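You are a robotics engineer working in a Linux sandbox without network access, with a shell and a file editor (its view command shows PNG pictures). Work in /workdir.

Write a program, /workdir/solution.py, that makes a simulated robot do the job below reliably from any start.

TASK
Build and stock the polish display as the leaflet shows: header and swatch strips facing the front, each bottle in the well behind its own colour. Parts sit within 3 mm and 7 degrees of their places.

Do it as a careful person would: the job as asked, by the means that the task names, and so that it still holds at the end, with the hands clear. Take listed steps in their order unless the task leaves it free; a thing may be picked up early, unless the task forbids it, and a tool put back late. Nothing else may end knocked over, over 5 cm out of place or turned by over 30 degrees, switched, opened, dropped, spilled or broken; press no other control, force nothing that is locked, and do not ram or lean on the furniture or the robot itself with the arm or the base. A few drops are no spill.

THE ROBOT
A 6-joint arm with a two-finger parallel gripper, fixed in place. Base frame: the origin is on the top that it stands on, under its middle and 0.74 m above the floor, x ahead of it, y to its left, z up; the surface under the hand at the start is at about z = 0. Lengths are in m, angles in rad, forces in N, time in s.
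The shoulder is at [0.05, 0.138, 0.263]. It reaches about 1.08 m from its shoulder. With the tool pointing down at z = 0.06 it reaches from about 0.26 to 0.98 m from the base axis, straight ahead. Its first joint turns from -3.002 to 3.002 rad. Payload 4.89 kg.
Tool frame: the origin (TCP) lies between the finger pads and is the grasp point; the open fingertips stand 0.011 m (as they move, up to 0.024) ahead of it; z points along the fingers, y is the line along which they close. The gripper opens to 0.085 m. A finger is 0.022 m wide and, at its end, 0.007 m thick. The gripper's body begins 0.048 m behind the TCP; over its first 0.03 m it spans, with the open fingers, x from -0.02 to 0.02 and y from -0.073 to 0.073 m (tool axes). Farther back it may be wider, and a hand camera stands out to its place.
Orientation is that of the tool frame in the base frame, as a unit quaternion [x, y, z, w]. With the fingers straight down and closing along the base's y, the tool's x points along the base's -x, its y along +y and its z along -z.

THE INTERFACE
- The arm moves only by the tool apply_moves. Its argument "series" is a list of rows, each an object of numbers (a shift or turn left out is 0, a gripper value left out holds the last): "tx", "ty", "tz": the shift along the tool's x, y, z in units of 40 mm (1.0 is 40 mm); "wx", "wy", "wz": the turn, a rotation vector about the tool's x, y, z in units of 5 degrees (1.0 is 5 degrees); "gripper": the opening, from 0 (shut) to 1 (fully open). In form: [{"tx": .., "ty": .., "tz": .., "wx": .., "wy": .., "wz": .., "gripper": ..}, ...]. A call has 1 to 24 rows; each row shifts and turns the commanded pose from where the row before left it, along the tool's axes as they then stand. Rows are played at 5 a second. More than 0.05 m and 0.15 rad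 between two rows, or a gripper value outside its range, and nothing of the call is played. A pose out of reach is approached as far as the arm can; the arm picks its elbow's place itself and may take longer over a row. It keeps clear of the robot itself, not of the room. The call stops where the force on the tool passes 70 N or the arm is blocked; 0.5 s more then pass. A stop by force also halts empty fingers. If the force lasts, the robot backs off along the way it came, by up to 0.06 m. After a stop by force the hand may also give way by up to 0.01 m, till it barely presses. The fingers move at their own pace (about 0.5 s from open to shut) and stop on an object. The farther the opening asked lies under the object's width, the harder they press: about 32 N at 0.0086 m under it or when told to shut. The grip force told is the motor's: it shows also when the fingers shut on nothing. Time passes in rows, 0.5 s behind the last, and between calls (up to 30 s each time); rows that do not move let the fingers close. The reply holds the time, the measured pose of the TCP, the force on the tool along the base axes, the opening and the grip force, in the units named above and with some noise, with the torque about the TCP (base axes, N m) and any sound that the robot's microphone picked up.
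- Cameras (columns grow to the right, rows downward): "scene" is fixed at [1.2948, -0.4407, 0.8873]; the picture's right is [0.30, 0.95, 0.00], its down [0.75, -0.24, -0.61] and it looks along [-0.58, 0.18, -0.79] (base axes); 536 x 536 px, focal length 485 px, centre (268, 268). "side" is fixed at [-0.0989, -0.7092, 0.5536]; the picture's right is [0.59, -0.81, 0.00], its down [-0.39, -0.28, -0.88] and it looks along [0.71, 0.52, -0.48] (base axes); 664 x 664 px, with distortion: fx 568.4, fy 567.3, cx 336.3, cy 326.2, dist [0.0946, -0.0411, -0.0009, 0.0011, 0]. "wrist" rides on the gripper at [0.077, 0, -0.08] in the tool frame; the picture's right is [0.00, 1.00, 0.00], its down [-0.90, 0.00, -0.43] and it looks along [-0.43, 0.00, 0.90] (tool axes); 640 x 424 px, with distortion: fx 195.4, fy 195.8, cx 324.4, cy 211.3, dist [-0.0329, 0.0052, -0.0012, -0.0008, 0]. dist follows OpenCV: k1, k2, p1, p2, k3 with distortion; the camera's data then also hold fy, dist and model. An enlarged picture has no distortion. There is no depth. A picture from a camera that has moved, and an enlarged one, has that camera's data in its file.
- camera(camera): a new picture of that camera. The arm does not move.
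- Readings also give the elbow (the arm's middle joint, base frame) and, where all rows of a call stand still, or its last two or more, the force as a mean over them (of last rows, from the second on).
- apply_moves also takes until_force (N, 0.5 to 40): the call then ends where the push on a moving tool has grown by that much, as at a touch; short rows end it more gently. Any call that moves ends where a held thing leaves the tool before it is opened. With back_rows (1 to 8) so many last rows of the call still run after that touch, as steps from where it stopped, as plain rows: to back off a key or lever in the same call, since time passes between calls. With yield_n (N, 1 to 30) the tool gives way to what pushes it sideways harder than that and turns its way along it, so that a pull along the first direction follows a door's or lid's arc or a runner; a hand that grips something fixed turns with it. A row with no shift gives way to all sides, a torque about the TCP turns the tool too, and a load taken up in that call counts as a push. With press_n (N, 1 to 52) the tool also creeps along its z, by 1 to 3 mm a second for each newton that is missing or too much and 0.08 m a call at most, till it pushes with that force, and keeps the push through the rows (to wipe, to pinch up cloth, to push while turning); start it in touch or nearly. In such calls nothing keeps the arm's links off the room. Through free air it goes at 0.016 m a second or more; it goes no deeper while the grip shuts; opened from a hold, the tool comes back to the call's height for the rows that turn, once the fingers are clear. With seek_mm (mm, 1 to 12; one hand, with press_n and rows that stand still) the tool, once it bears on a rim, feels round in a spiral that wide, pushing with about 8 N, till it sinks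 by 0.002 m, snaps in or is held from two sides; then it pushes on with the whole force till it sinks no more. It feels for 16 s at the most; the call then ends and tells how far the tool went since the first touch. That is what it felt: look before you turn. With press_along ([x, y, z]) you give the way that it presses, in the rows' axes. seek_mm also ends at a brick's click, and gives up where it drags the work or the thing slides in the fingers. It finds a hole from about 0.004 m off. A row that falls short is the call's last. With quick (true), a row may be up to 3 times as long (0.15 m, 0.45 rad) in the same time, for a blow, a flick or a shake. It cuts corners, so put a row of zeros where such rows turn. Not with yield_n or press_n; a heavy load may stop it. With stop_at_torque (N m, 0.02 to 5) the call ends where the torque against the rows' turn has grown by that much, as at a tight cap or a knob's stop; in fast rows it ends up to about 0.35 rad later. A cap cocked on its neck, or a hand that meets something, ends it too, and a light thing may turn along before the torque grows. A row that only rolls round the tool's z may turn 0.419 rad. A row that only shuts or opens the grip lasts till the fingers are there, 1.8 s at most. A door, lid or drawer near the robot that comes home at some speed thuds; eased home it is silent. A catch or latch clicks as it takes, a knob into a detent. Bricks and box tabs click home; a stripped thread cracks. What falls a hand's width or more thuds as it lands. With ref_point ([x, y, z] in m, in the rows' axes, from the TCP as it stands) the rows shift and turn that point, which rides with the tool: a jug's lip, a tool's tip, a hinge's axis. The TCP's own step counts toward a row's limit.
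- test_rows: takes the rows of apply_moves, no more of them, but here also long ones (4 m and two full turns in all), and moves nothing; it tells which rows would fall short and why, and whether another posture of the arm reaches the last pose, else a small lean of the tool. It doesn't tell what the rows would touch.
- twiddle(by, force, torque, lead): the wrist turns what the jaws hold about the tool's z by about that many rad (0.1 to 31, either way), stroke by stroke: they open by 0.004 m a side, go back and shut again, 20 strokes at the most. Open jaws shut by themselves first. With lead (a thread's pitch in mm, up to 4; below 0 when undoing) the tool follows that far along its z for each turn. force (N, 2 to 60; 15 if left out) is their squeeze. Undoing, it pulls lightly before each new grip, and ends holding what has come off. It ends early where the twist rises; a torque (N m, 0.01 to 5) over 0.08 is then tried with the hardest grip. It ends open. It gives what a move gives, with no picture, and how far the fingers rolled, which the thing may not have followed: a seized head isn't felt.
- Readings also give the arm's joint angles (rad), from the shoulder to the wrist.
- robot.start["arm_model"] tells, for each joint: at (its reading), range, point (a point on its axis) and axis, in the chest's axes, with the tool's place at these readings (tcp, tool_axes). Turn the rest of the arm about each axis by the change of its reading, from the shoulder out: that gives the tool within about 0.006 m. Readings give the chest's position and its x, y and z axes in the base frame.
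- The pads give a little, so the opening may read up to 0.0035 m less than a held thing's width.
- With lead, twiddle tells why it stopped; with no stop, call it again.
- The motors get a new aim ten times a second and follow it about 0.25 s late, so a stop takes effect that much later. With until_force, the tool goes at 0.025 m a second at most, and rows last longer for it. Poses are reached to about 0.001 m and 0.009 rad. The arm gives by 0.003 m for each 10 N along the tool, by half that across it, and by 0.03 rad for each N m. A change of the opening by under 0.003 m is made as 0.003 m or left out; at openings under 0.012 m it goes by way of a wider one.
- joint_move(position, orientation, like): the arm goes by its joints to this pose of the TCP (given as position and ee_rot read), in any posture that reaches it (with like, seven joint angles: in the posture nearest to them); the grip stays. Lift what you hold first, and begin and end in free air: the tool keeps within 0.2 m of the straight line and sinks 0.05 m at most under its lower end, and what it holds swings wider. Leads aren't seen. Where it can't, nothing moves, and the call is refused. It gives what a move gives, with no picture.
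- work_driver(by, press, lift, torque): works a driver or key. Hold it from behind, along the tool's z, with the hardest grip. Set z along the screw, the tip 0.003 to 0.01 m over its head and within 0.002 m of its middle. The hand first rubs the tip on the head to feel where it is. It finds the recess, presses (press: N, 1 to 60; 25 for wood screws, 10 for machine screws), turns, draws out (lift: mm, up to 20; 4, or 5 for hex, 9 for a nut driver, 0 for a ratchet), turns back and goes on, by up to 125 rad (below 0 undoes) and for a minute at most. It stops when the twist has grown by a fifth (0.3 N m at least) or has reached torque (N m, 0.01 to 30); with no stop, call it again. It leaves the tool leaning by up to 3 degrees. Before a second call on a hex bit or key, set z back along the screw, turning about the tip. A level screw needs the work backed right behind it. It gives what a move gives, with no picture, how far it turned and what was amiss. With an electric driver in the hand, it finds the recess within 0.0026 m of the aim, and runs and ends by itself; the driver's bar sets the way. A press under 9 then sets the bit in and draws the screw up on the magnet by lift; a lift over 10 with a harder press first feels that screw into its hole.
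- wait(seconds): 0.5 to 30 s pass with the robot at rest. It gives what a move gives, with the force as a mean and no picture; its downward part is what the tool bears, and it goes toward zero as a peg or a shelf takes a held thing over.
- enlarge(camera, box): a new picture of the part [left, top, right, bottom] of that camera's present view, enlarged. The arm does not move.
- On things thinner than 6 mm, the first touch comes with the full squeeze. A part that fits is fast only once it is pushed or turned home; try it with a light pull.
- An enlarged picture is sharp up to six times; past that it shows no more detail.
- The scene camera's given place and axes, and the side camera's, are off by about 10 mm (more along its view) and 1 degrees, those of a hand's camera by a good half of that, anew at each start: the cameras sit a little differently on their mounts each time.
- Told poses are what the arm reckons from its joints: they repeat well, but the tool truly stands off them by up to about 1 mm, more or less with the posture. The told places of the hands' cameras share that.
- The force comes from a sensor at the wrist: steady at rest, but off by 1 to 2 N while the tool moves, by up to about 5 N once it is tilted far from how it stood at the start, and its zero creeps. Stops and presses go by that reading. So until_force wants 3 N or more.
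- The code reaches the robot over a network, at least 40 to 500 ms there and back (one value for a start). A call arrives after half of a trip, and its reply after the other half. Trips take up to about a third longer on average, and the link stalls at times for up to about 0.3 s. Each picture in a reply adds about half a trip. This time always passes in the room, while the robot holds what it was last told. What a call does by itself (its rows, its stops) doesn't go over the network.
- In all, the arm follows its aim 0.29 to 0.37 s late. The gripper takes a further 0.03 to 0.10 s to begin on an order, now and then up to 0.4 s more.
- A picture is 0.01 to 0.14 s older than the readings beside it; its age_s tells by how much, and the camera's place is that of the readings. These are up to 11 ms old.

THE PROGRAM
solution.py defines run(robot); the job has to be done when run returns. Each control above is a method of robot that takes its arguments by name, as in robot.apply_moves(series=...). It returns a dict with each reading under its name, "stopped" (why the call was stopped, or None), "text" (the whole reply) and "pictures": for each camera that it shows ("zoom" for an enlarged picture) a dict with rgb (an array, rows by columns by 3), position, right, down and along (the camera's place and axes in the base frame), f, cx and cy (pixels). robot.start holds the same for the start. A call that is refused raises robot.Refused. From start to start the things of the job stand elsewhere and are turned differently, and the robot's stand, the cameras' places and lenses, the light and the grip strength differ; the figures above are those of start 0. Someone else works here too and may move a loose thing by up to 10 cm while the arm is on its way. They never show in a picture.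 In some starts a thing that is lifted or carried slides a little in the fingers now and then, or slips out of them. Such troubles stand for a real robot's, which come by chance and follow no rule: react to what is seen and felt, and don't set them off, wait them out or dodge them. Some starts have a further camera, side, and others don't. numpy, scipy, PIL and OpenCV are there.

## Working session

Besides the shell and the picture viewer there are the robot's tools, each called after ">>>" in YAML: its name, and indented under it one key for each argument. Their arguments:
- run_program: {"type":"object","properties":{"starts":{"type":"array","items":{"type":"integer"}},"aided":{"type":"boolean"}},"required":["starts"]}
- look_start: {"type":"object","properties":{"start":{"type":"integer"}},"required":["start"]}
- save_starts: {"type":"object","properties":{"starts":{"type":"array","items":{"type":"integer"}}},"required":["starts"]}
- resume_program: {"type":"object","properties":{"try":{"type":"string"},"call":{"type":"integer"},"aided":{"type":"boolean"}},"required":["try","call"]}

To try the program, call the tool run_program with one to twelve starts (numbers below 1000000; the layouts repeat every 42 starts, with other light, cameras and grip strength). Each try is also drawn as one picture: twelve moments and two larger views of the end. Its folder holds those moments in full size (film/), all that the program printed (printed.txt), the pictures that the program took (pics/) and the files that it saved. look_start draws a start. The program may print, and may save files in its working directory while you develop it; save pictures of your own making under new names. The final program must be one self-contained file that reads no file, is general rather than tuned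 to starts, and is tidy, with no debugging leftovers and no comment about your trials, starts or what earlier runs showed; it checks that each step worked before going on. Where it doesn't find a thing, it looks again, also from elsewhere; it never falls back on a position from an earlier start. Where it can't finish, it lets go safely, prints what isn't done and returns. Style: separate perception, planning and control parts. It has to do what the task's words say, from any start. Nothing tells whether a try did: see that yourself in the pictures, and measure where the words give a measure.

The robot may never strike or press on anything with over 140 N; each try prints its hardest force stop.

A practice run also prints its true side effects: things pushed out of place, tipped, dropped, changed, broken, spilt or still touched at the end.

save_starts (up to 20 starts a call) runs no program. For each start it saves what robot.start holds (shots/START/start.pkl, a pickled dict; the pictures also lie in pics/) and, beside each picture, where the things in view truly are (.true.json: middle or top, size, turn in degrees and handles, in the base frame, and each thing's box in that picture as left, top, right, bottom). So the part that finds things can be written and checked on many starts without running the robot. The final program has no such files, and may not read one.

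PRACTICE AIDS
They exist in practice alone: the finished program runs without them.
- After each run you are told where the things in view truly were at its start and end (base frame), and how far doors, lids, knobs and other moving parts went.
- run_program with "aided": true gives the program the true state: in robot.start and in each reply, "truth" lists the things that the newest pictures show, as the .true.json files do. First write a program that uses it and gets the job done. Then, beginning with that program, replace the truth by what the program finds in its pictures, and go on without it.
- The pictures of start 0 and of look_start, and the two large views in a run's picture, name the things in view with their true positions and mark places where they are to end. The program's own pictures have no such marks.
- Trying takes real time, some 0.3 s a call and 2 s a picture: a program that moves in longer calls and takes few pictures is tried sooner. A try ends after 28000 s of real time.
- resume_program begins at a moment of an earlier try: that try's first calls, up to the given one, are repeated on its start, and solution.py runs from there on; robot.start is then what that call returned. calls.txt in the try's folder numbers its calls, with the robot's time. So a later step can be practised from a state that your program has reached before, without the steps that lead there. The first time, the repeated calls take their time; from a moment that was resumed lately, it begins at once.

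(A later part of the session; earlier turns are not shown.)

```bash
cd /workdir && cat src/00_head* src/10_geometry* src/20_shapes*
```

```text
"""Builds and stocks the nail polish display.

Perception finds the parts by laying edge models over the camera pictures,
planning chooses grasps and routes, control moves the arm, and the job at the
end ties these together and checks each step.
"""
from contextlib import suppress
from functools import lru_cache
from itertools import chain, islice, product

import cv2
import numpy as np
from numpy.linalg import inv
from scipy.optimize import linear_sum_assignment
from scipy.spatial.transform import Rotation

# ----------------------------------------------------------------------------
# Geometry: poses are 4 x 4 matrices, lengths in m, angles in degrees
# ----------------------------------------------------------------------------
X, Y, Z = np.eye(3)


def pose(xyz=(0, 0, 0), yaw=0.0, pitch=0.0, roll=0.0):
    T = np.eye(4)
    T[:3, :3] = Rotation.from_euler("ZYX", [yaw, pitch, roll], degrees=True).as_matrix()
    T[:3, 3] = xyz
    return T


def frame(R, origin):
    T = np.eye(4)
    T[:3, :3] = R
    T[:3, 3] = origin
    return T


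def twist(v):
    """Pose from a shift and a rotation vector (rad)."""
    return frame(cv2.Rodrigues(np.array(v[3:6], float))[0], v[:3])


def apply(T, points):
    return np.asarray(points, float) @ T[:3, :3].T + T[:3, 3]


def shifted(T, by):
    return frame(T[:3, :3], T[:3, 3] + by)


def raised(T, by):
    return shifted(T, Z * by)


def rotvec(R):
    return Rotation.from_matrix(R).as_rotvec()


def yaw_of(T):
    return np.degrees(np.arctan2(T[1, 0], T[0, 0]))


def lean_of(T):
    return np.degrees(np.arccos(np.clip(T[2, 2], -1, 1)))


def wrap(angle):
    return (angle + 180.0) % 360.0 - 180.0


def unit(v):
    return v / np.maximum(np.linalg.norm(v, axis=-1, keepdims=True), 1e-12)


def apart(A, B):
    """Distance and angle between two poses."""
    return (np.linalg.norm(A[:3, 3] - B[:3, 3]),
            np.degrees(np.linalg.norm(rotvec(A[:3, :3].T @ B[:3, :3]))))


def box(x, y, z):
    """Box as its two corners, from its three ranges in mm."""
    return np.array([x, y, z], float).T / 1000


def corners(b):
    return np.array([[b[i, 0], b[j, 1], b[k, 2]] for i in (0, 1) for j in (0, 1) for k in (0, 1)])


def rays_hit(eye, points, boxes):
    """Which of the segments from eye to the points pass through one of the boxes."""
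    d = points - eye
    d = np.where(np.abs(d) < 1e-9, 1e-9, d)[:, None]
    a, b = (boxes[:, 0] - eye) / d, (boxes[:, 1] - eye) / d
    near, far = np.minimum(a, b).max(2), np.maximum(a, b).min(2)
    return ((near < far) & (near < 1) & (far > 0)).any(1)


def skin(boxes, step=0.007):
    """Points spread over the faces of boxes."""
    points = []
    for low, high in boxes:
        mesh = np.stack(np.meshgrid(*(np.linspace(a, b, 2 + int((b - a) / step)) for a, b in zip(low, high))), -1)
        points.append(mesh[((mesh == low) | (mesh == high)).any(-1)])
    return np.vstack(points)


def distance_to(points, T, boxes):
    beyond = np.abs(apply(inv(T), points)[:, None] - boxes.mean(1)) - (boxes[:, 1] - boxes[:, 0]) / 2
    return (np.linalg.norm(np.maximum(beyond, 0), axis=2) + np.minimum(beyond.max(2), 0)).min(1)

# ----------------------------------------------------------------------------
# Models of the parts, written in mm. A part's origin is the middle of its foot
# and its front faces -y. An edge sample is a row of: point, tangent, the
# normals of the two faces that meet there, and whether their crease shows.
# ----------------------------------------------------------------------------
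def outline(points, step=5.0, trim=1.5):
    """Points and outward normals along an anticlockwise polygon."""
    samples = []
    for a, b in zip(np.array(points, float), np.roll(points, -1, 0)):
        length, along = np.linalg.norm(b - a), unit(b - a)
        end = min(trim, 0.35 * length)
        for s in np.linspace(end, length - end, max(3, round(length / step))):
            samples.append([*(a + s * along), along[1], -along[0]])
    return np.array(samples)


def oblong(x, y, width, depth, **spacing):
    return outline([(x + i * width / 2, y + j * depth / 2)
                    for i, j in ((-1, -1), (1, -1), (1, 1), (-1, 1))], **spacing)


def ring(x, y, radius, count=20):
    angle = np.arange(count) * 2 * np.pi / count
    return np.c_[x + radius * np.cos(angle), y + radius * np.sin(angle), np.cos(angle), np.sin(angle)]


def sweep(path, profile, creases):
    """Edges left by drawing a profile of (offset, height) points along a path."""
    path, profile = np.array(path), np.array(profile, float)
    out = np.c_[path[:, 2:], np.zeros(len(path))]
    normals = [-d[1] * out + d[0] * Z for d in unit(np.diff(profile, axis=0))]
    return np.vstack([
        np.c_[(np.c_[path[:, :2], np.full(len(path), height)] + offset * out) / 1000,
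              np.cross(Z, out), a, b, np.full(len(path), crease)]
        for (offset, height), a, b, crease in zip(profile[1:-1], normals, normals[1:], creases)])


def slab(path, low, high, bevel, crease=0):
    profile = [(-9, high), (-bevel, high), (0, high - bevel), (0, low + bevel), (-bevel, low), (-9, low)]
    return sweep(path, profile, (crease, 0, 0, crease))


def hollow(path, top, chamfer=1.8):
    profile = [(-9, top), (-chamfer, top), (0, top - chamfer), (0, top - 9)]
    return sweep(path * [1, 1, -1, -1], profile, (1, 1))


def moved_edges(T, edges):
    turned = [edges[:, k:k + 3] @ T[:3, :3].T for k in (3, 6, 9)]
    return np.hstack([apply(T, edges[:, :3]), *turned, edges[:, 12:]])


def plate(points, thickness, bevel, step=4.0):
    """Edges of an upright plate whose face is a polygon in x and z."""
    edges = [slab(outline(points, step), -thickness / 2, thickness / 2, bevel, crease=1)]
    points = np.array(points, float)
    for before, at, after in zip(np.roll(points, 1, 0), points, np.roll(points, -1, 0)):
        a, b = unit(at - before), unit(after - at)
        if a[0] * b[1] - a[1] * b[0] > 0.9:
            x, y = (at + (b - a) * bevel / 2) / 1000
            edges += [[[x, y, s * thickness / 1000, *Z, a[1], -a[0], 0, b[1], -b[0], 0, 1]]
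                      for s in (-0.24, -0.08, 0.08, 0.24)]
    return moved_edges(pose(roll=90), np.vstack(edges))


def printed(path, y):
    """Edges of a patch on an upright face that looks to the front."""
    return moved_edges(pose(roll=90), sweep(path, [(-1, -y), (0, -y), (1, -y)], (1,)))


def flanks(low, high, count, facets=20):
    """Edges down the side of a round thing, between two (radius, height) points."""
    slope, edges = unit(np.subtract(high, low)), []
    for angle, s in product(np.arange(facets) * 2 * np.pi / facets, np.linspace(0, 1, count)):
        out = [np.array([np.cos(a), np.sin(a), 0]) for a in angle + np.array([0, -1, 1]) * np.pi / facets]
        radius, height = np.add(low, s * np.subtract(high, low)) / 1000
        edges.append([*(radius * out[0] + height * Z), *(slope[0] * out[0] + slope[1] * Z),
                      *(slope[1] * out[1] - slope[0] * Z), *(slope[1] * out[2] - slope[0] * Z), 0])
    return np.array(edges)


class Shape:
    """Edges to look for, boxes that stand for the solid, and spots that show its paint."""

    def __init__(self, edges, boxes, paint=None, spots=((0,), (0,), (0,))):
        self.edges, self.boxes = np.vstack(edges), np.array(boxes)
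        self.paint, self.spots = paint, np.array(list(product(*spots))) / 1000
        self.bounds = np.array([self.boxes[:, 0].min(0), self.boxes[:, 1].max(0)])
        inset = np.minimum(0.0025, (self.boxes[:, 1] - self.boxes[:, 0]) / 4)
        self.cores = self.boxes + np.stack([inset, -inset], 1)


WELLS_X = (-72, -24, 24, 72)
SIDES_X = (-112, 112)

BASE = Shape(
    [slab(oblong(0, 0, 256, 200, trim=9), 0, 20, 1.0, crease=1), hollow(oblong(0, -85, 181, 4.85), 20),
     *(hollow(oblong(x, 28, 9.3, 131), 20) for x in SIDES_X),
     *(hollow(ring(x, -59, 14.7), 20) for x in WELLS_X)],
    [box((-128, 128), (-100, 100), (0, 20))], "dark", ((-105, 0, 105), (-80, 0, 80), (18,)))

TIER = Shape(
    [slab(oblong(0, 0, 246, 53, trim=5), 0, 14, 0.8), hollow(oblong(0, -19, 181, 4.8), 14),
     *(hollow(oblong(x, 0, 9.6, 25.2), 14) for x in SIDES_X),
     *(hollow(ring(x, 7, 14.7), 14) for x in WELLS_X)],
    [box((-123, 123), (-26.5, 26.5), (0, 14))], "white", ((-96, -48, 0, 48, 96), (-8, 14), (12,)))

SIDE = Shape(
    [plate([(-65, 0), (65, 0), (65, 114), (58.4, 114), (58.4, 94), (53.6, 94), (53.6, 114), (47, 114),
            (47, 84), (30, 84), (30, 96), (6, 96), (6, 84), (-10, 84), (-10, 49.2), (-26, 49.2),
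            (-26, 61.2), (-50, 61.2), (-50, 49.2), (-65, 49.2)], 8, 0.6)],
    [box(x, (-4, 4), (0, top)) for x, top in (((-65, 65), 49.2), ((-50, -26), 61.2), ((-10, 65), 84),
                                               ((6, 30), 96), ((47, 65), 114))],
    "pink", ((-52, -18, 18, 52), (0,), (25, 42)))

HEADER = Shape(
    [plate([(-107, 0), (107, 0), (107, 14), (125, 14), (125, 108), (123.1, 115), (118, 120.1), (111, 122),
            (-111, 122), (-118, 120.1), (-123.1, 115), (-125, 108), (-125, 14), (-107, 14)], 4, 0.5)],
    [box((-107, 107), (-2, 2), (0, 122)), box((-125, 125), (-2, 2), (14, 118))],
    "purple", ((-105, -35, 35, 105), (0,), (40, 70, 112)))

STRIP = Shape(
    [plate([(-90, 0), (90, 0), (90, 25), (-90, 25)], 4, 0.5),
     *(printed(oblong(x, 16, 32, 13, trim=5), -2) for x in WELLS_X)],
    [box((-90, 90), (-2, 2), (0, 25))])

# A strip of which it is not known which way round it is, with its length upright. Its ends are sampled densely.
PLANK = Shape(
    [moved_edges(pose(roll=90), slab(path, -2, 2, 0.5, crease=1))
     for path in (oblong(0, 90, 25, 180, step=14), [s for s in oblong(0, 90, 25, 180, step=2.5) if s[3]])],
    [box((-12.5, 12.5), (-2, 2), (0, 180))])
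STRIP_IN_PLANK = [pose(Z * 0.09, yaw, pitch) @ pose(Z * -0.0125) for yaw in (0, 180) for pitch in (-90, 90)]

BOTTLE = Shape(
    [sweep(ring(0, 0, 0), [(0, 76), (6.7, 76), (7.6, 75), (8.5, 41), (0, 41)], (0, 0, 1)),
     sweep(ring(0, 0, 0), [(8, 40.5), (11.5, 36.5), (13.5, 30), (13.5, 1), (0, 1)], (0, 0, 0)),
     flanks((8.45, 44), (7.65, 73), 9), flanks((13.5, 6), (13.5, 28), 6)],
    [box((-13.5, 13.5), (-13.5, 13.5), (0, 38)), box((-8.5, 8.5), (-8.5, 8.5), (38, 76))],
    "dark", ((0,), (0,), (44, 52, 60, 68)))

LEAFLET = Shape(
    [plate([(-210, 0), (210, 0), (210, 297), (-210, 297)], 2, 0.1, 20),
     *(plate([(x, z), (x + 100, z), (x + 100, z + 130), (x, z + 130)], 0.4, 0.1, 20)
       for x, z in product((-200, -100, 0, 100), (8, 138)))],
    [box((-215, 215), (0, 20), (0, 302))], "white", ((-195, -100, 0, 100, 195), (0,), (16, 138, 262)))
LEAFLET_STAND = np.array([box((-215, 215), (0, 130), (0, 302))])

FULL_GAP = 0.085


def finger_tip(gap):
    """How far the fingertips stand ahead of the TCP at this opening."""
    return np.sqrt(0.05715 ** 2 - max(0.0, gap / 2 - 0.0054) ** 2) - 0.0324


def hand_boxes(gap):
    """The gripper in the tool frame; the last box is its camera."""
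    tip, pad = finger_tip(gap) * 1000, gap * 500
    flare = np.interp((0.36, 0.62, 0.88, 1), (0, 1), (pad + 31, 62 + pad / 4))
    bands = ((0, 7, 11, pad, pad + 7.5), (7, 15, 11, pad, pad + 11), (15, 38, 11, pad, pad + 14),
             (38, 52, 20, pad, pad + 31), (52, 62, 20, pad, flare[0]), (62, 72, 20, min(pad, 20), flare[1]),
             (72, 82, 20, min(pad, 8), flare[2]), (82, 112, 20, min(pad, 8), flare[3]))
    fingers = [box((-half, half), sorted((s * inner, s * outer)), (tip - back, tip - front))
               for s in (-1, 1) for front, back, half, inner, outer in bands]
    return np.array([*fingers, box((-38, 38), (-44, 44), (-240, -63)),
                     box((-56, -38), (-20, 20), (-132, -84)), box((38, 105), (-16, 16), (-124, -76))])


@lru_cache(maxsize=32)
def hand_skin(gap, step=0.007):
    return skin(hand_boxes(gap), step)
```

```bash
cd /workdir && cat src/30_vision* src/40_search*
```

```text
# ----------------------------------------------------------------------------
# Perception: pictures, and fitting a model to their edges
# ----------------------------------------------------------------------------
PAINTS = {
    "dark": lambda r, g, b: np.maximum(np.maximum(r, g), b) < 0.45,
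    "white": lambda r, g, b: (g > 0.5) & (np.abs(r - g) < 0.12) & (np.abs(b - g) < 0.15),
    "pink": lambda r, g, b: (r > 1.1 * g) & (b > 1.02 * g) & (r > b) & (r > 0.25),
    "purple": lambda r, g, b: (b > 1.2 * g) & (r > 1.1 * g) & (b > 0.95 * r),
}


def picture_pose(picture):
    U, _, V = np.linalg.svd(np.array([picture[k] for k in ("right", "down", "along")], float).T)
    return frame(U @ V, picture["position"])


class Camera:
    """A camera's lens, and how far its true place lies from the told one."""

    def __init__(self, name, picture):
        self.name, self.told = name, picture_pose(picture)
        self.f, self.centre = picture["f"], np.array([picture["cx"], picture["cy"]])
        self.size = np.array(picture["rgb"].shape[1::-1])
        self.radial = list(picture.get("dist", (0, 0)))[:2]
        self.error, self.slack = np.eye(4), 0.0003 if name == "wrist" else 0.0004
        pixels = picture["rgb"][::4, ::4].reshape(-1, 3).astype(float)
        pale = np.median(pixels[pixels.min(1) >= np.percentile(pixels.min(1), 60)], 0)
        self.cast = (pale / pale.mean()).astype(np.float32)

    def window(self, told, points):
        """The part of the whole picture that holds the points, or None."""
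        q = apply(inv(told @ self.error), points)
        q = np.clip(q[:, :2] / np.maximum(q[:, 2:], 0.01), -2, 2)
        r2 = (q ** 2).sum(1, keepdims=True)
        uv = q * (1 + self.radial[0] * r2 + self.radial[1] * r2 ** 2) * self.f + self.centre
        low, high = np.clip(uv.min(0), 0, self.size), np.clip(uv.max(0), 0, self.size)
        if (high - low).min() < 4:
            return None
        half = np.maximum((high - low) / 2, self.size / 12)
        middle = np.clip((low + high) / 2, half, self.size - half)
        return [int(v) for v in (*(middle - half), *(middle + half))]


class View:
    """An undistorted picture, with the solids that were in its way as (pose, boxes)."""

    def __init__(self, camera, picture, blockers=()):
        self.camera, self.told, self.blockers = camera, picture_pose(picture), list(blockers)
        self.f, self.centre = picture["f"], np.array([picture["cx"], picture["cy"]]) - 0.5
        self.rgb = picture["rgb"]  # dev
        self.size = np.array(picture["rgb"].shape[1::-1])
        self.image = cv2.GaussianBlur(picture["rgb"].astype(np.float32) / 255 / camera.cast, (0, 0), 0.7)

    @property
    def pose(self):
        return self.told @ self.camera.error

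    def project(self, points):
        q = apply(inv(self.pose), points)
        return q[..., :2] / np.maximum(q[..., 2:], 1e-3) * self.f + self.centre

    def shows(self, points, blockers=()):
        """Which points lie in the picture with nothing in front of them."""
        uv = self.project(points)
        free = ((uv > 4) & (uv < self.size - 5)).all(1)
        for T, boxes in (*self.blockers, *blockers):
            back = inv(T)
            free[free] = ~rays_hit(apply(back, self.pose[:3, 3]), apply(back, points[free]), boxes)
        return free

    def sample(self, uv):
        uv = uv.astype(np.float32)
        return cv2.remap(self.image, uv[..., 0], uv[..., 1], cv2.INTER_LINEAR, borderMode=cv2.BORDER_REPLICATE)

    @lru_cache(maxsize=6)
    def paint_mask(self, paint):
        return PAINTS[paint](*np.moveaxis(self.image, 2, 0)).ravel()

    @lru_cache(maxsize=6)
    def edge_map(self):
        """For eight directions, how clearly an edge runs that way through each pixel."""
        gx, gy = (cv2.Sobel(self.image, cv2.CV_32F, *order) / 8 for order in ((1, 0), (0, 1)))
        a, b = (cv2.GaussianBlur(m.sum(2), (0, 0), 1.0) for m in (gy * gy - gx * gx, -2 * gx * gy))
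        power = np.hypot(a, b) / (self.image.mean(2) + 0.05)
        strength = power / (power + max(0.0003, 8 * np.median(power)))
        angle = np.arctan2(b, a)[..., None] - np.arange(8, dtype=np.float32) * np.float32(np.pi / 4)
        return (255 * strength[..., None] * np.exp(3 * (np.cos(angle) - 1))).astype(np.uint8)

    @lru_cache(maxsize=12)
    def edge_field(self, radius):
        """The edge map spread over a radius (px); clutter that runs all ways counts for less."""
        wide = cv2.dilate(self.edge_map(), np.ones((2 * radius - 1,) * 2, np.uint8))
        wide = cv2.blur(wide, (radius // 2 * 2 + 1,) * 2).astype(np.int16)
        return ((wide - wide.sum(2, keepdims=True, dtype=np.int16) // 12) // 2).astype(np.int8)

    def steps_across(self, uv, normal, reach):
        """Offsets (px) and strengths (0 to 1) of the clearest steps of colour along each normal."""
        stride = max(0.5, reach / 24)
        s = np.arange(-reach - 2 * stride, reach + 2.01 * stride, stride)
        line = uv[:, None] + s[None, :, None] * normal[:, None]
        along = normal[:, None, ::-1] * [1, -1]
        colours = np.mean([self.sample(line + k * along) for k in (-2, -1, 0, 1, 2)], 0)
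        slope = np.linalg.norm(colours[:, 2:] - colours[:, :-2], axis=2) / (4 * stride) ** 0.5
        slope /= np.sqrt(colours[:, 1:-1].mean(2) + 0.05) * 2 ** 0.5
        left, middle, right = slope[:, :-2], slope[:, 1:-1], slope[:, 2:]
        peak = middle * ((middle >= left) & (middle > right))
        offset = s[2:-2] + stride * np.clip(0.5 * (left - right) / np.minimum(left - 2 * middle + right, -1e-9), -1, 1)
        best = np.argsort(-peak, 1)[:, :4]
        peak = np.maximum(np.take_along_axis(peak, best, 1) - 0.012, 0)
        return np.take_along_axis(offset, best, 1), peak / (peak + 0.02)


def edges_facing(eye, edges):
    """Which edges show from the eye (or eyes), as an outline or as a crease."""
    a, b = (eye @ edges[:, k:k + 3].T - (edges[:, :3] * edges[:, k:k + 3]).sum(1) for k in (6, 9))
    return (np.maximum(a, b) > 0) & ((np.minimum(a, b) <= 0) | (edges[:, 12] > 0))


def visible(view, shape, T, blockers):
    """Which of a shape's edges the view shows."""
    shown = edges_facing(apply(inv(T), view.pose[:3, 3]), shape.edges)
    shown[shown] = view.shows(apply(T, shape.edges[shown, :3]), [(T, shape.cores), *blockers])
    return shown


def edge_matches(view, edges, T, reach):
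    """For each edge: how it moves with part and camera, where steps lie across it, how clear and how sure."""
    to_camera = inv(view.pose) @ T
    points, tangents = apply(to_camera, edges[:, :3]), edges[:, 3:6] @ to_camera[:3, :3].T
    across = unit(np.cross(points, tangents))
    pixel = points[:, 2] / view.f * np.linalg.norm(across[:, :2], axis=1)
    offsets, strengths = view.steps_across(view.project(apply(T, edges[:, :3])), unit(across[:, :2]),
                                           max(2.0, reach / np.median(pixel)))
    in_part = across @ to_camera[:3, :3]
    motion = np.c_[in_part, np.cross(edges[:, :3], in_part), -across, -np.cross(points, across)]
    return motion, offsets * pixel[:, None], strengths, np.hypot(view.camera.slack, 0.6 * pixel)[:, None]


def spread(shift, turn):
    """Doubt about a pose along and about its own axes, from mm and degrees."""
    return np.r_[np.broadcast_to(shift, 3) / 1000, np.radians(np.broadcast_to(turn, 3))]


def as_twist(T):
    return np.r_[T[:3, 3], rotvec(T[:3, :3])]


def fit(views, shape, guess, doubt, blockers=(), reaches=(0.003, 0.0015, 0.001), camera_doubt=None):
    """The pose near the guess that lays the shape on the pictures' edges, and the share of edges met.

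    With camera_doubt the error of the views' camera is adjusted as well.
    """
    T, support = guess, 0.0
    stiffness = np.r_[doubt, np.full(6, 1e-7) if camera_doubt is None else camera_doubt] ** -2.0
    for reach in reaches:
        seen = [(view, shape.edges[visible(view, shape, T, blockers)]) for view in views]
        matches = [edge_matches(view, edges, T, reach) for view, edges in seen if len(edges)]
        if sum(len(m[0]) for m in matches) < 12:
            return guess, 0.0
        motion, offsets, strengths, noise = (np.concatenate(column) for column in zip(*matches))
        camera = views[0].camera
        drift = np.r_[as_twist(inv(guess) @ T), as_twist(camera.error) * (camera_doubt is not None)]
        step = np.zeros(12)
        for blur in reach * np.array([0.5, 0.4, 0.3, 0.2, 0.12, 0.06, 0, 0]):
            miss = offsets - (motion @ step)[:, None]
            near = strengths * np.exp(-0.5 * miss ** 2 / (noise ** 2 + blur ** 2))
            weight = near / (near.sum(1, keepdims=True) + 0.2) / (3 * noise) ** 2
            step = np.linalg.solve(motion.T @ (motion * weight.sum(1, keepdims=True)) + np.diag(stiffness),
                                   motion.T @ (weight * offsets).sum(1) - stiffness * drift)
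        T, support = T @ twist(step[:6]), near.max(1).mean()
        if camera_doubt is not None:
            camera.error = camera.error @ twist(step[6:])
    return T, support

# ----------------------------------------------------------------------------
# Perception: searching many poses for a part
# ----------------------------------------------------------------------------
def batches(count, weight):
    """Slices that cut a long list of poses into portions of a bearable size."""
    size = 200000 // weight
    return [slice(k, k + size) for k in range(0, count, size)]


def in_camera(view, poses, points):
    """Camera-frame poses, and the points' rays and pixel numbers (-1 outside the picture) for each pose."""
    to_camera = (inv(view.pose)[:3] @ poses).astype(np.float32)
    q = to_camera[:, :, :3] @ points.T.astype(np.float32) + to_camera[:, :, 3:]
    depth = np.maximum(q[:, 2], 1e-3)
    rays = q[:, 0] / depth, q[:, 1] / depth
    u, v = ((ray * np.float32(view.f) + np.float32(c + 0.5)).astype(np.int32) for ray, c in zip(rays, view.centre))
    inside = (u > 0) & (u < view.size[0]) & (v > 0) & (v < view.size[1])
    return to_camera, rays, np.where(inside, v * view.size[0] + u, -1)


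def painted(views, shape, poses):
    """The poses at which most of the shape's spots show its paint."""
    right, seen = np.zeros(len(poses)), np.zeros(len(poses))
    for view in views:
        pixels = in_camera(view, poses, shape.spots)[2]
        right += (view.paint_mask(shape.paint)[pixels] & (pixels >= 0)).sum(1)
        seen += (pixels >= 0).sum(1)
    return poses[right > 0.5 * np.maximum(seen, len(shape.spots) / 2)]


def propped(shape, poses, solids):
    """At which poses a shape rests on the table, a holder or the solids, with its middle between its props."""
    points = (skin(shape.boxes, 0.04) - shape.bounds.mean(0)) @ poses[:, :3, :3].transpose(0, 2, 1)
    places = (points + (poses @ np.r_[shape.bounds.mean(0), 1])[:, None, :3]).reshape(-1, 3)
    touching = np.any([places[:, 2] < 0.025, *(distance_to(places, *solid) < 0.013 for solid in solids)], 0)
    spans = points[..., :2] @ ring(0, 0, 1, 8)[:, :2].T
    return np.where(touching.reshape(len(poses), -1, 1), spans, -1).max(1).min(1) > -0.015


def edge_share(views, shape, poses, tolerance, count, blockers=()):
    """For each pose, how well about so many of the shape's edges a view are met within the tolerance."""
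    total, seen = np.zeros(len(poses)), np.zeros(len(poses))
    samples = poses[np.linspace(0, len(poses) - 1, 12).astype(int)]
    for view in views:
        chance = sum(visible(view, shape, T, blockers) for T in samples) / len(samples)
        if not chance.any():
            continue
        draw = np.random.default_rng(0).random(len(chance)) ** (1 / np.maximum(chance, 1e-9) ** 2)
        edges = shape.edges[np.argsort(-draw)[:min(count, np.count_nonzero(chance))]].astype(np.float32)
        distance = np.linalg.norm(poses[::1 + len(poses) // 500, :3, 3] - view.pose[:3, 3], axis=1)
        radius = np.clip(tolerance * view.f / np.percentile(distance, 30), 1, 40)
        field = view.edge_field(round(1.4 ** round(np.log(radius) / np.log(1.4)))).reshape(-1, 8)
        for batch in batches(len(poses), len(edges)):
            to_camera, (u, v), pixels = in_camera(view, poses[batch], edges[:, :3])
            t = to_camera[:, :, :3] @ edges[:, 3:6].T
            angle = np.arctan2(t[:, 1] - v * t[:, 2], t[:, 0] - u * t[:, 2])
            eyes = -np.einsum("nji,nj->ni", to_camera[:, :, :3], to_camera[:, :, 3])
            shown = (pixels >= 0) & edges_facing(eyes, edges)
            total[batch] += (field[pixels, np.rint(angle * (8 / np.pi)).astype(np.int32) & 7] * shown).sum(1) / 100
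            seen[batch] += shown.sum(1)
    return total / np.maximum(seen, 0.5 * seen.max() + 1e-9)


def grid(*axes):
    """All poses from lists of x, y, z and of turns (degrees) about x, y, z."""
    values = np.stack(np.meshgrid(*axes, indexing="ij"), -1).reshape(-1, 6)
    poses = np.tile(np.eye(4), (len(values), 1, 1))
    poses[:, :3, :3] = Rotation.from_rotvec(np.radians(values[:, 3:])).as_matrix()
    poses[:, :3, 3] = values[:, :3]
    return poses


def laid_out(T, places):
    poses = np.tile(T.astype(np.float32), (len(places), 1, 1))
    poses[:, :3, 3] += places
    return poses


def stirred(poses, changes):
    """Each pose shifted, and turned about its own origin, by each change (world axes)."""
    result = np.tile(np.eye(4), (len(poses), len(changes), 1, 1))
    result[..., :3, :3] = changes[:, :3, :3] @ poses[:, None, :3, :3]
    result[..., :3, 3] = changes[:, :3, 3] + poses[:, None, :3, 3]
    return result


def best_apart(poses, scores, cell, count, turns):
    """The best poses, one from each cell of place and, if it matters, of direction."""
    order = np.argsort(-scores)[:40 * count]
    keys = np.c_[poses[order, :3, 3] / cell, poses[order, :3, :2].reshape(-1, 6) * 1.5 * turns]
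    first = np.unique(np.rint(keys), axis=0, return_index=True)[1]
    return poses[order[np.sort(first)[:count]]]


def search(views, shape, rests, centre, radius, least, count=1, blockers=(), upset=False, **doubts):
    """Finds about so many things of a shape that lie in one of its rests, with more than the least support.

    An upset thing may also be somewhat raised or tilted. Gives (pose, support) for each, best first.
    """
    size, middle = np.linalg.norm(shape.bounds[1] - shape.bounds[0]), np.r_[shape.bounds.mean(0), 1]
    step = float(np.clip(size / 30, 0.004, 0.012))
    turn = min(10.0, np.degrees(2 * step / size))
    turns = not (shape is BOTTLE and all(lean_of(T) < 45 for T in rests))
    places = grid(*[np.arange(-radius, radius + step, step)] * 2, 0, 0, 0, 0)[:, :3, 3]
    places = places[np.linalg.norm(places, axis=1) <= radius] + [*centre[:2], 0]
    poses, scores, found, width = np.zeros((0, 4, 4)), np.zeros(0), [], 1 + len(rests) // 20
    for rest in rests:
        laid = (laid_out(pose(yaw=yaw) @ rest, places) for yaw in (np.arange(0, 360, turn) if turns else [0]))
        batch = np.concatenate([painted(views, shape, some) if shape.paint else some for some in laid])
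        if len(batch):
            marks = edge_share(views, shape, batch, step, int(np.clip(3e6 / len(batch), 20, 200)), blockers)
            best = np.argsort(-marks)[:2000 if upset else 40000]
            best = best[propped(shape, batch[best], blockers)] if upset else best
            poses, scores = np.concatenate([poses, batch[best]]), np.r_[scores, marks[best]]

    def best_of(variants, tolerance):
        marks = edge_share(views, shape, variants.reshape(-1, 4, 4), tolerance, 300, blockers)
        marks = marks.reshape(variants.shape[:2])
        return variants[np.arange(len(variants)), marks.argmax(1)], marks.max(1)

    def refined(poses, scores):
        for keep, fraction in ((120 + 10 * count, 0.6), (35 + 5 * count, 0.35), (11 + 3 * count, 0.18)):
            shifts, angles = np.outer((step, turn), (-fraction, 0, fraction))
            poses = best_apart(poses, scores, 1.5 * step, keep * width, turns * width)
            poses, scores = best_of(stirred(poses, grid(shifts, shifts, 0, 0, 0, angles if turns else 0)), shifts[2])
            if upset:
                poses, scores = best_of(stirred(poses, grid(0, 0, shifts, angles, angles, 0)), shifts[2])
        return [fit(views, shape, T, resting_doubt(T, **doubts), blockers)
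                for T in best_apart(poses, scores, step, (5 + 2 * count) * width, turns * width)]

    def outside(T, others):
        return distance_to((others @ middle)[:, :3], T, shape.bounds[None]) > 1.5 * step

    for _ in range(1 if count == 1 else 3):
        before = len(found)
        for T, support in sorted(refined(poses, scores) if len(poses) else [], key=lambda result: -result[1]):
            if support > least and all(outside(other, T[None]) for other, _ in found):
                found.append((T, support))
                free = outside(T, poses)
                poses, scores = poses[free], scores[free]
        if len(found) == before:
            break
    return sorted(found, key=lambda result: -result[1])


def resting_doubt(T, shift=5.0, lift=2.0, turn=3.0, lean=0.3):
    """Doubt about a thing that rests on something level: large along it, small across it."""
    up = np.abs(T[2, :3]) > 0.75
    return spread(np.where(up, lift, shift), np.where(up, turn, lean))


def trace(views, shape, guess, poses, doubt, blockers):
    """Finds a shape at the guess or, if that fits clearly better, near one of the poses. Gives (pose, support)."""
    scores = edge_share(views, shape, poses, 0.0015, 250, blockers)
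    fits = [fit(views, shape, T, doubt, blockers, (0.002, 0.001, 0.001))
            for T in (guess, *best_apart(poses, scores, 0.003, 6, True))]
    return max(fits, key=lambda found: found[1] - 0.004 * np.dot(apart(guess, found[0]), (1000, 0.5)))


def align_camera(views, shape, blockers):
    """Adjusts a fixed camera, which may be off by degrees, so that it sees the shape at the origin."""
    camera = views[0].camera
    camera.error = np.eye(4)
    for span, step in ((3.5, 0.25), (0.4, 0.08)):
        turns = np.arange(-span, span + 1e-6, step)
        changes = grid(0, 0, 0, turns, turns, np.linspace(-1, 1, 7) * min(2.5, 3 * span))
        place = views[0].pose
        scores = edge_share(views, shape, place @ changes @ inv(place), 0.036 * step, 500, blockers)
        camera.error = camera.error @ inv(changes[scores.argmax()])
    return fit(views, shape, np.eye(4), spread(0.001, 0.0001), blockers,
               (0.008, 0.005, 0.003, 0.002, 0.001, 0.001), spread(12, 1.2))[1]


# ----------------------------------------------------------------------------
# Perception: colours, kept as logarithms so that light adds a constant
# ----------------------------------------------------------------------------
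def colour_at(views, T, points, normals, blockers):
    """The middle colour of points (mm) on a part, over the views that face them; NaN if none does."""
    points = apply(T, np.array(points) / 1000)
    normals = np.broadcast_to(normals, points.shape) @ T[:3, :3].T
    samples = []
    for view in views:
        sight = view.pose[:3, 3] - points
        squareness, near = (unit(sight) * normals).sum(1), np.linalg.norm(sight, axis=1) < 0.38
        shown = view.shows(points + 0.003 * normals, blockers) & (squareness > np.where(near, 0.15, 0.25))
        colours = view.sample(view.project(points)[None])[0]
        samples.extend(np.repeat(colours[shown], np.rint(4 * squareness[shown]).astype(int), 0))
    return np.log(np.median(samples, 0) + 0.06) if samples else np.full(3, np.nan)


def face_colour(views, T, xs, zs, blockers):
    return colour_at(views, T, list(product(xs, [-2], zs)), -Y, blockers)


def swatch_colours(views, T, blockers):
    return np.array([face_colour(views, T, x + np.arange(-10, 11, 5), (14, 16, 18), blockers) for x in WELLS_X])


def strip_colour(views, T, blockers):
    return face_colour(views, T, (-50, -46, -2, 2, 46, 50), (12, 16, 20), blockers)


def lacquer_colour(views, T, blockers):
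    out = np.c_[ring(0, 0, 1)[:, :2], np.zeros(20)]
    bands = ((13.5, 25, 0.0), (13.5, 28, 0.0), (13.0, 31.5, 0.3), (12.2, 34, 0.3))
    return colour_at(views, T, np.vstack([out * radius + Z * z for radius, z, _ in bands]),
                     np.vstack([unit(out + Z * up) for _, _, up in bands]), blockers)


def print_contrast(views, shape, T, blockers):
    """How far the print on a strip's or the header's front stands out from its ground; NaN if unseen.

    Of a strip's swatches, all but the faintest count.
    """
    if shape is STRIP:
        marks, ground = swatch_colours(views, T, blockers), strip_colour(views, T, blockers)
    else:
        marks, ground = (face_colour(views, T, range(-100, 101, 10), zs, blockers) for zs in ((79.5, 81.5), (68, 72)))
    steps = np.linalg.norm(np.atleast_2d(marks) - ground, axis=1)
    steps = np.sort(steps[np.isfinite(steps)])
    return steps[:2].max() if len(steps) else np.nan


def match_colours(these, those):
    """For each of these colours, which of those is the same."""
    def features(colours):
        colours = np.nan_to_num(np.array(colours), nan=np.nanmean(colours))
        light = colours.mean(1, keepdims=True)
        return np.c_[colours - light, 0.8 * (light - light.mean())]

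    return linear_sum_assignment(((features(these)[:, None] - features(those)) ** 2).sum(2))[1]
```

```bash
cd /workdir && cat src/45_world* src/50_plan*
```

```text
# ----------------------------------------------------------------------------
# Perception: what stands where
# ----------------------------------------------------------------------------
class Kind:
    """A sort of part. Given in mm and degrees.

    levels: heights at which it may stand, in its holder or on it;
    lean and play: how far it can lean in its holder, and in its seat;
    support: the share of its edges that a picture must meet;
    hover: the height over its seat from which it is lined up;
    falls: how it may lie after a fall, as heights of its middle, pitches and rolls.
    """

    def __init__(self, name, shape, count=1, levels=(0,), lean=0, play=0, support=0.3, hover=0, falls=()):
        self.name, self.shape, self.count, self.support = name, shape, count, support
        self.levels, self.lean, self.play, self.hover = np.array(levels) / 1000, lean, play, hover / 1000
        poses = [pose(Z * z / 1000, 0, pitch, roll) @ pose(-shape.bounds.mean(0))
                 for ranges in falls for z, pitch, roll in product(*ranges)]
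        self.falls = [T for T in poses if apply(T, corners(shape.bounds))[:, 2].min() > -0.008]

    def rests(self, upset=False, fallen=False):
        """How it may stand at the start or, if upset, after a knock or a fall."""
        rests = [pose(Z * z) for z in self.levels[:1 if self.lean and not upset else None]]
        if upset and self.lean:
            rests += [pose(Z * z, roll=roll) for z in self.levels[:1] for roll in (-self.lean, self.lean)]
        return rests + self.falls * fallen

    def sway(self, upset=False):
        """Doubt about its tilt, about its own axes."""
        return np.array([2.6 if self.lean else 0.3, 0.3, 0.3]) + (3 if self.falls else 1.5) * upset


BASES, LEAFLETS = Kind("base", BASE), Kind("leaflet", LEAFLET, support=0.2)
HEADERS = Kind("header", HEADER, 1, (4, 16), 12, 2.5, 0.40, 52)
SIDES = Kind("side", SIDE, 2, (4, 16), 12, 2, 0.34, 36,
             [((5, 16, 27, 40), (-13, 0, 13), (-103, -90, -77, 77, 90, 103))])
TIERS = Kind("tier", TIER, 2, (2, 17), 0, 0, 0.38, 56, [(range(15, 125, 15), (-11, 0, 11), (-50, -25, 0, 25, 50))])
BOTTLES = Kind("bottle", BOTTLE, 12, (3, 17), 0, 0, 0.35, 88,
               [((15, 31, 82, 117), (90,), (0,)), ((107, 142), (0,), (0,))])
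STRIPS = Kind("strip", STRIP, 3, (4, 10), 24, 0, 0.45, 30)
PLANKS = Kind("fallen strip", PLANK, 3, (), 8, 8, 0.5, 30, [((4, 17, 71, 106), (0,), (90,))])
LOOSE_KINDS = (HEADERS, SIDES, TIERS, BOTTLES, STRIPS, PLANKS)


class Part:
    """A thing on the table. Once fitted, place is where it belongs in the base's frame."""

    def __init__(self, kind, T, support=0.0, views=(), upset=False):
        self.kind, self.pose, self.support = kind, T, support
        self.views, self.upset, self.place, self.colour = list(views), upset, None, None

    @property
    def shape(self):
        return self.kind.shape

    @property
    def forms(self):
        """The kinds as which it may turn up after a fall."""
        return (STRIPS, PLANKS) if self.kind in (STRIPS, PLANKS) else (self.kind,)

    def unlike(self, other):
        """How different two parts are: by colour if they have one, else by place."""
        if self.colour is None:
            return apart(self.pose, other.pose)[0]
        change = self.colour - other.colour
        return np.linalg.norm(change - 0.5 * change.mean())

    def extent(self, margin=0.008):
        return apply(self.pose, corners(self.shape.bounds + [[-margin], [margin]]))

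    def overlaps(self, other):
        if apart(self.pose, other.pose)[0] > 0.3:
            return False
        gap = distance_to(apply(self.pose, skin(self.shape.cores)), other.pose, other.shape.boxes).min()
        return gap < (-0.001 if self.upset and self.kind.falls else 0.001)

    @property
    def middle(self):
        return apply(self.pose, self.shape.bounds.mean(0))

    @property
    def foot(self):
        """The height of its lowest corner."""
        return self.extent(0)[:, 2].min()

    @property
    def top(self):
        return self.extent(0)[:, 2].max()


def assembly(parts, origin):
    """The parts as one shape in the origin's frame."""
    return Shape([moved_edges(inv(origin) @ p.pose, p.shape.edges) for p in parts], BASE.boxes)


class World:
    """The parts as last seen. Its methods take pictures that were made already and move nothing."""

    def __init__(self):
        self.parts, self.base, self.leaflet = [], None, None

    def loose(self, *kinds):
        return [p for p in self.parts if p.kind in kinds and p.place is None]

    def fitted(self):
        return [p for p in self.parts if p.place is not None]

    def others(self, without):
        return [p for p in (*self.parts, self.leaflet) if p and p not in without]

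    def solids(self, *without):
        return [(p.pose, LEAFLET_STAND if p is self.leaflet else p.shape.boxes) for p in self.others(without)]

    def blockers(self, *without):
        return [(p.pose, p.shape.cores) for p in self.others(without) if p is not self.leaflet]

    def screened(self, eye, target):
        """Whether the leaflet stands between the two points."""
        ends = apply(inv(self.leaflet.pose), [eye, target]) if self.leaflet else None
        return ends is not None and rays_hit(ends[0], ends[1:], LEAFLET.boxes)[0]

    def under(self, part):
        """The base or the tier on which a part lies, or None."""
        foot = np.r_[part.middle[:2], part.foot][None]
        return next((p for p in self.fitted() if p.kind in (BASES, TIERS)
                     and distance_to(foot, p.pose, p.shape.boxes)[0] < 0.003), None)

    def find_base(self, views, centre, radius):
        """Likely bases, best first, in pictures whose camera is not adjusted yet."""
        found = search(views, BASE, BASES.rests(), centre, radius, BASES.support, lift=15, lean=1.5)
        return [Part(BASES, pose((*T[:2, 3], 0), yaw_of(T)), support) for T, support in found]

    def adjust_wrist(self, views):
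        """Fits the wrist camera's mount and the base together, from pictures of the base from all sides."""
        level = pose((*self.base.pose[:2, 3], 0), yaw_of(self.base.pose))
        reaches = (0.003, 0.0015, 0.001, 0.001)
        if len(views) < 5:
            reaches = (0.024, 0.016, 0.012, 0.008, 0.005, *reaches)
        self.base.pose, self.base.support = fit(views, BASE, level, spread((20, 20, 1), (0.05, 0.05, 5)),
                                                reaches=reaches, camera_doubt=spread(8, 1))
        return self.base.support > BASES.support

    def adjust_fixed(self, views):
        """Fits a fixed camera's mount to the parts; False if it does not see them."""
        shape = assembly(self.parts, np.eye(4))
        return bool(views) and align_camera(views, shape, self.blockers()) > 0.25

    def find_leaflet(self, views):
        found = search(views, LEAFLET, [pose(roll=-30)], self.base.pose[:3, 3], 0.35, LEAFLETS.support)
        self.leaflet = Part(LEAFLETS, *found[0]) if found else None

    def sight(self, views, kinds, centre, radius, upset=False, fallen=False):
        """Everything in the pictures that looks like a part of one of these kinds."""
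        blockers = [(p.pose, p.shape.cores) for p in self.fitted()]
        return [Part(kind, T, support, views, upset) for kind in LOOSE_KINDS if views and kind in kinds
                for T, support in search(views, kind.shape, kind.rests(upset, fallen), centre, radius,
                                         kind.support, kind.count, blockers, upset, lean=kind.sway(upset))]

    def admits(self, part, gone=()):
        """Whether a sighting is clear enough and runs into neither the table nor anything that is still there."""
        if self.leaflet and distance_to(part.middle[None], self.leaflet.pose, LEAFLET_STAND)[0] < 0:
            return False
        return (part.support > part.kind.support and part.foot > -0.003
                and not any(part.overlaps(p) for p in self.parts if p not in gone))

    def choose(self, sightings, wanted):
        """The clearest sightings that run into nothing else, as many of each kind as wanted."""
        chosen = []
        for part in sorted(sightings, key=lambda p: (LOOSE_KINDS.index(p.kind), -p.support)):
            if (sum(p.kind is part.kind for p in chosen) < wanted.count(part.kind) and self.admits(part)
                    and not any(part.overlaps(p) for p in chosen)):
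                chosen.append(part)
        return chosen

    def face_print(self, part, ways, views, blockers):
        """Gives a strip or the header the one of these poses at which its print shows; False if it has none.

        Empty slots and rims look much like a strip's edges, so an upset strip has to show its swatches clearly.
        """
        marks = np.nan_to_num([print_contrast(views, part.shape, T, blockers) for T in ways], nan=0.25)
        part.pose, part.support = fit(views, part.shape, ways[marks.argmax()], spread(1, 0.5), blockers)
        if part.upset: log("  print", marks)  # dev
        return marks.max() > (0.6 if part.upset and part.kind is STRIPS else 0.2)

    def study(self, part, more_views=()):
        """Settles a sighted part's pose, the way that it faces, and its colour; False if it does not hold up."""
        views = [*part.views, *more_views]
        blockers = self.blockers(part, *(p for p in self.loose(*part.forms) if part.overlaps(p)))
        top = pose(part.shape.bounds[1] * Z)
        rolls = range(-24, 25, 6) if part.upset and part.kind is STRIPS else (0,)
        fits = [fit(views, part.shape, T, resting_doubt(T, lean=part.kind.sway(part.upset)), blockers)
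                for T in (part.pose @ top @ pose(roll=roll) @ inv(top) for roll in rolls)]
        part.pose, part.support = max(fits, key=lambda found: found[1])
        real = True
        if part.kind in (STRIPS, HEADERS):
            real &= self.face_print(part, [part.pose, part.pose @ pose(yaw=180)], views, blockers)
        if part.kind in (STRIPS, BOTTLES):
            part.colour = (strip_colour if part.kind is STRIPS else lacquer_colour)(views, part.pose, blockers)
            real &= np.isfinite(part.colour).all()
        if part.upset: log("  study", part.kind.name, ps(part.pose), part.support, real, part.colour)  # dev
        part.support *= real
        return part.support > part.kind.support

    def read_plank(self, part, views):
        """Tells which way round a strip is that was stood on end; False if it does not stand there."""
        blockers = self.blockers(part)
        poses = part.pose @ grid((-0.002, 0, 0.002), 0, 0, np.linspace(-12, 12, 49), 0, 0)
        standing = poses[edge_share(views, PLANK, poses, 0.0015, 250, blockers).argmax()]
        log("  plank", ps(standing))  # dev
        strip = Part(STRIPS, standing, upset=True)
        if self.face_print(strip, [standing @ T for T in STRIP_IN_PLANK], views, blockers):
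            part.kind, part.pose = STRIPS, strip.pose
        return part.kind is STRIPS

    def find_at(self, part, T, views):
        """Looks for a part that may have dropped into the slot or well at T; False if it is not there.

        A strip may also have come to stand beside the slot, and one that lies there must not pass for standing.
        """
        part.pose, part.upset = T, True
        if part.kind is not STRIPS:
            return self.track_released(part, views, part.kind.lean)
        found = []
        for across in (0, -4, 4, -7, 7, -10, 10):
            part.pose = T @ pose((0, across / 1000, 0.007 if across else 0))
            self.track_released(part, views, 0 if across else STRIPS.lean)
            if self.face_print(part, [part.pose], views, self.blockers(part)):
                found.append((part.support, part.pose))
        part.support, part.pose = max(found, key=lambda result: result[0], default=(0.0, T))
        rests = [rest for rest in PLANKS.falls if abs(rest[2, 3] - T[2, 3] - 0.008) < 0.015]
        return part.support > STRIPS.support and not search(views, PLANK, rests, T[:3, 3], 0.04, part.support + 0.05,
                                                            1, self.blockers(part), True, lean=PLANKS.sway(True))

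    def sort_out(self, sightings, wanted, more_views):
        """Studies all sightings of the survey, and takes the best of them for the loose parts."""
        for part in sightings:
            self.study(part, more_views)
        self.parts = [self.base]
        self.parts += self.choose(sightings, wanted)

    def confirm(self, part, views):
        """Refines the pose of a part that is about to be taken; False if it is not there."""
        doubt = resting_doubt(part.pose, lift=0.3, lean=0.4 * part.kind.sway())
        T, support = fit(views, part.shape, part.pose, doubt, self.blockers(part))
        if len(views) == 1 or support < part.kind.support: log("  confirm", part.kind.name, ps(inv(part.pose) @ T), round(support, 2))  # dev
        if support > part.kind.support:
            part.pose = T
        return support > part.kind.support

    def missing(self, views, centre, radius):
        """The loose parts near the centre that the pictures should show and do not."""
        near = [p for p in self.loose(*LOOSE_KINDS) if np.linalg.norm((p.pose[:3, 3] - centre)[:2]) < radius]
        return [p for p in near if sum(visible(view, p.shape, p.pose, self.blockers(p)).sum() for view in views) > 40
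                and not self.confirm(p, views)]

    def track_held(self, part, views, pads):
        """Follows a part that may have slid and turned between the finger pads; False if it is not seen."""
        across = np.abs(pads[:3, 1] @ part.pose[:3, :3]) > 0.7
        turns = np.linspace(-1, 1, 25) * (12 if across[1] and part.kind is not BOTTLES else 30)
        slides = grid(np.arange(-8, 9) * 0.002, 0, np.arange(-3, 15) * 0.002, 0, turns, 0)
        doubt = spread(np.where(across, 1, 2), np.where(across, 1.5, (0.4, 0.4, 0.7)))
        part.pose, part.support = trace(views, part.shape, part.pose, pads @ slides @ inv(pads) @ part.pose,
                                        doubt, self.blockers(part))
        return part.support > 0.25

    def track_released(self, part, views, lean):
        """Follows a part that was let go over a slot or well, where it may stick or lean; False if it is not seen."""
        middle = pose(part.shape.bounds.mean(0))
        rolls = grid(0, 0, 0, np.linspace(-lean, lean, 1 + 2 * min(6, int(lean))), 0, 0)
        slides = grid(np.arange(-4, 5) * 0.002, 0, np.arange(-1, 12) * 0.002, 0, np.arange(-5, 6) * 2, 0)
        poses = part.pose @ rolls[:, None] @ middle @ slides @ inv(middle)
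        part.pose, part.support = trace(views, part.shape, part.pose, poses.reshape(-1, 4, 4),
                                        spread(2, (3, 1.5, 1)), self.blockers(part))
        return part.support > part.kind.support

    def shift_display(self, T):
        motion = T @ inv(self.base.pose)
        for part in self.fitted():
            part.pose = motion @ part.pose

    def track_display(self, views):
        """Follows small shifts of the base with all that is on it; False if it is not there."""
        T, support = fit(views, assembly(self.fitted(), self.base.pose), self.base.pose,
                         spread((5, 5, 0.1), (0.02, 0.02, 3)), self.blockers(), (0.005, 0.003, 0.0015, 0.001))
        log("  display", ps(inv(self.base.pose) @ T), round(support, 2))  # dev
        if support > BASES.support:
            self.shift_display(T)
        return support > BASES.support

    def find_display(self, views):
        shape = assembly(self.fitted(), self.base.pose)
        centre = self.base.pose[:3, 3]
        found = search(views, shape, [pose(centre * Z)], centre, 0.16, BASES.support, lift=0.3, lean=0.05)
        if found:
            self.shift_display(found[0][0])
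        return bool(found)

    def track_play(self, part, views):
        """Refines where a fitted part stands within the play of its seat."""
        T, support = fit(views, part.shape, part.pose, spread((0.6, 0.6, 0.1), (0.15, 0.1, 0.3)),
                         self.blockers(part), (0.0015, 0.001))
        log("  play", part.kind.name, ps(inv(self.base.pose @ part.place) @ T), round(support, 2))  # dev
        if support > 0.3:
            part.pose = T

    def sits(self, part, place):
        """Whether the part is all the way down in its place, and in line with it."""
        error = inv(self.base.pose @ place) @ part.pose
        foot, middle = corners(part.shape.bounds * [1, 1, 0]), part.shape.bounds.mean(0)
        angle = lean_of(error) if part.kind is BOTTLES else apart(np.eye(4), error)[1]
        log("  seated", ps(error), round(part.support, 2), np.array([apply(error, foot)[:, 2].max() * 1000, np.linalg.norm(apply(error, middle) - middle) * 1000, angle]))  # dev
        truth_log(None, part)  # dev
        return (part.kind is not PLANKS and apply(error, foot)[:, 2].max() < 0.003 and angle < 5
                and np.linalg.norm(apply(error, middle) - middle) < 0.0028)

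# ----------------------------------------------------------------------------
# Planning: reach, clearance and routes
# ----------------------------------------------------------------------------
SHOULDER = np.array([0.06, 0.0, 0.263])
UPPER_ARM, FOREARM, WRIST_OFFSET, WRIST_LINK, HAND_LENGTH = 0.425, 0.392, 0.134, 0.1, 0.242
OVER_BOTTLES, VIEW_FLOOR = 0.1, 0.115
JOINT_RANGES = np.radians([(-165, 165), (-90, 108), (15, 155), (-60, 265), (25, 155), (-172, 172)])


def tool_pose(xyz, heading, tilt=0.0, roll=0.0):
    """Fingers down with the camera on the side of the heading; tilt swings the fingers that way."""
    return pose(xyz, heading, -tilt, 180) @ pose(roll=roll)


def heading_of(T):
    return np.degrees(np.arctan2(T[0, 1], -T[1, 1]))


def posture(T):
    """Joint angles for a tool pose, and points along the forearm and the wrist."""
    outer = T[:3, 3] - HAND_LENGTH * T[:3, 2]
    x, y, _ = outer - SHOULDER
    q1 = np.arctan2(y, x) - np.arcsin(min(1.0, WRIST_OFFSET / np.hypot(x, y)))
    ahead, left = np.array([np.cos(q1), np.sin(q1), 0]), np.array([-np.sin(q1), np.cos(q1), 0])
    link = unit(np.cross(T[:3, 2], left))
    inner = outer - WRIST_LINK * link
    out, up = (inner - SHOULDER) @ ahead, inner[2] - SHOULDER[2]
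    q3 = np.arccos(np.clip((out ** 2 + up ** 2 - UPPER_ARM ** 2 - FOREARM ** 2) / (2 * UPPER_ARM * FOREARM), -1, 1))
    q2 = np.arctan2(out, up) - np.arctan2(FOREARM * np.sin(q3), UPPER_ARM + FOREARM * np.cos(q3))
    q4, q5 = q2 + q3 + np.arctan2(link[2], link @ ahead), np.arccos(T[:3, 2] @ left)
    elbow = SHOULDER + UPPER_ARM * (np.sin(q2) * ahead + np.cos(q2) * Z)
    spine = np.vstack([np.linspace(elbow, inner - WRIST_OFFSET * left, 6), inner, outer])
    return np.array([q1, q2, q3, q4, q5, np.arctan2(link @ T[:3, 1], -link @ T[:3, 0])]), spine


def in_reach(T):
    q, spine = posture(T)
    clear_of_shoulder = np.hypot(*(spine[-1] - SHOULDER)[:2]) > 0.24
    return clear_of_shoulder and ((JOINT_RANGES[:, 0] < q) & (q < JOINT_RANGES[:, 1])).all()


def leg(A, B, step=0.045, turn_step=0.135):
    """Poses from A to B, eased at both ends; the wrist turns the way that its range allows."""
    change = np.degrees(posture(B)[0] - posture(A)[0])
    turn = wrap(heading_of(B) - heading_of(A))
    if abs(change[5]) > 90:
        turn += 360 * round((change[0] - change[5] - turn) / 360)
    rest = rotvec((pose(yaw=turn) @ A)[:3, :3].T @ B[:3, :3])
    length = max(apart(A, B)[0] / step, (np.radians(abs(turn)) + np.linalg.norm(rest)) / turn_step)
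    k = np.arange(int(np.ceil(length)) + 2)
    pace = np.minimum(3, np.minimum(k + 1, len(k) - k))
    return [frame((pose(yaw=s * turn) @ A @ twist([0, 0, 0, *(s * rest)]))[:3, :3],
                  A[:3, 3] + s * (B - A)[:3, 3]) for s in np.cumsum(pace) / pace.sum()]


def clearance(T, points, solids):
    """How far the arm, and the points that ride on its tool, stay from the solids (5 cm at most)."""
    points, spine, least = apply(T, points), posture(T)[1], 0.05
    low, high = points.min(0) - least, points.max(0) + least
    for place, boxes in solids:
        least = min(least, distance_to(spine, place, boxes).min() - 0.065)
        hull = apply(place, corners(np.array([boxes[:, 0].min(0), boxes[:, 1].max(0)])))
        if (hull.min(0) < high).all() and (hull.max(0) > low).all():
            near = ((points > hull.min(0) - 0.05) & (points < hull.max(0) + 0.05)).all(1)
            least = min(least, distance_to(points[near], place, boxes).min(initial=1.0))
    return least


def routes(start, goal, points, solids):
    """Ways from start to goal that keep clear, lowest first: up, across and down."""
    ends = [min(0.012, clearance(T, points, solids) - 0.002) for T in (start, goal)]
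    if ends[1] < 0:
        return
    span = goal[:3, 3] - start[:3, 3]

    def clear(poses, margin, floor=-1.0):
        return all(in_reach(T) and apply(T, points)[:, 2].min() > floor
                   and clearance(T, points, solids) > margin for T in poses)

    short = np.linalg.norm(span[:2]) < 0.02
    if clear(leg(start, goal, 0.02), *((min(ends),) if short else (0.018, OVER_BOTTLES))):
        yield leg(start, goal)
    lowest = min(start[2, 3], goal[2, 3])
    for ramp, height, (swing_a, swing_b) in product((0, 0.3), lowest + np.arange(0.02, 0.42, 0.025),
                                                    ((0, 0), (0, 1), (1, 0))):
        first = shifted(start, ramp * span * [1, 1, 0] + Z * max(0, height - start[2, 3]))
        last = raised(goal, max(0, height - goal[2, 3]))
        stops = [first, last]
        if swing_a or swing_b:
            stops.insert(1, frame((first if swing_a else last)[:3, :3], (first + last)[:3, 3] / 2))
        if (all(in_reach(T) for T in stops)
                and all(clear(leg(A, B, 0.02), 0.018, OVER_BOTTLES) for A, B in zip(stops, stops[1:]))
                and clear(leg(start, first, 0.02), ends[0]) and clear(leg(last, goal, 0.02), ends[1])):
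            stops = [start, *stops, goal]
            yield [T for A, B in zip(stops, stops[1:]) if max(apart(A, B)) > 1e-4 for T in leg(A, B)]
```

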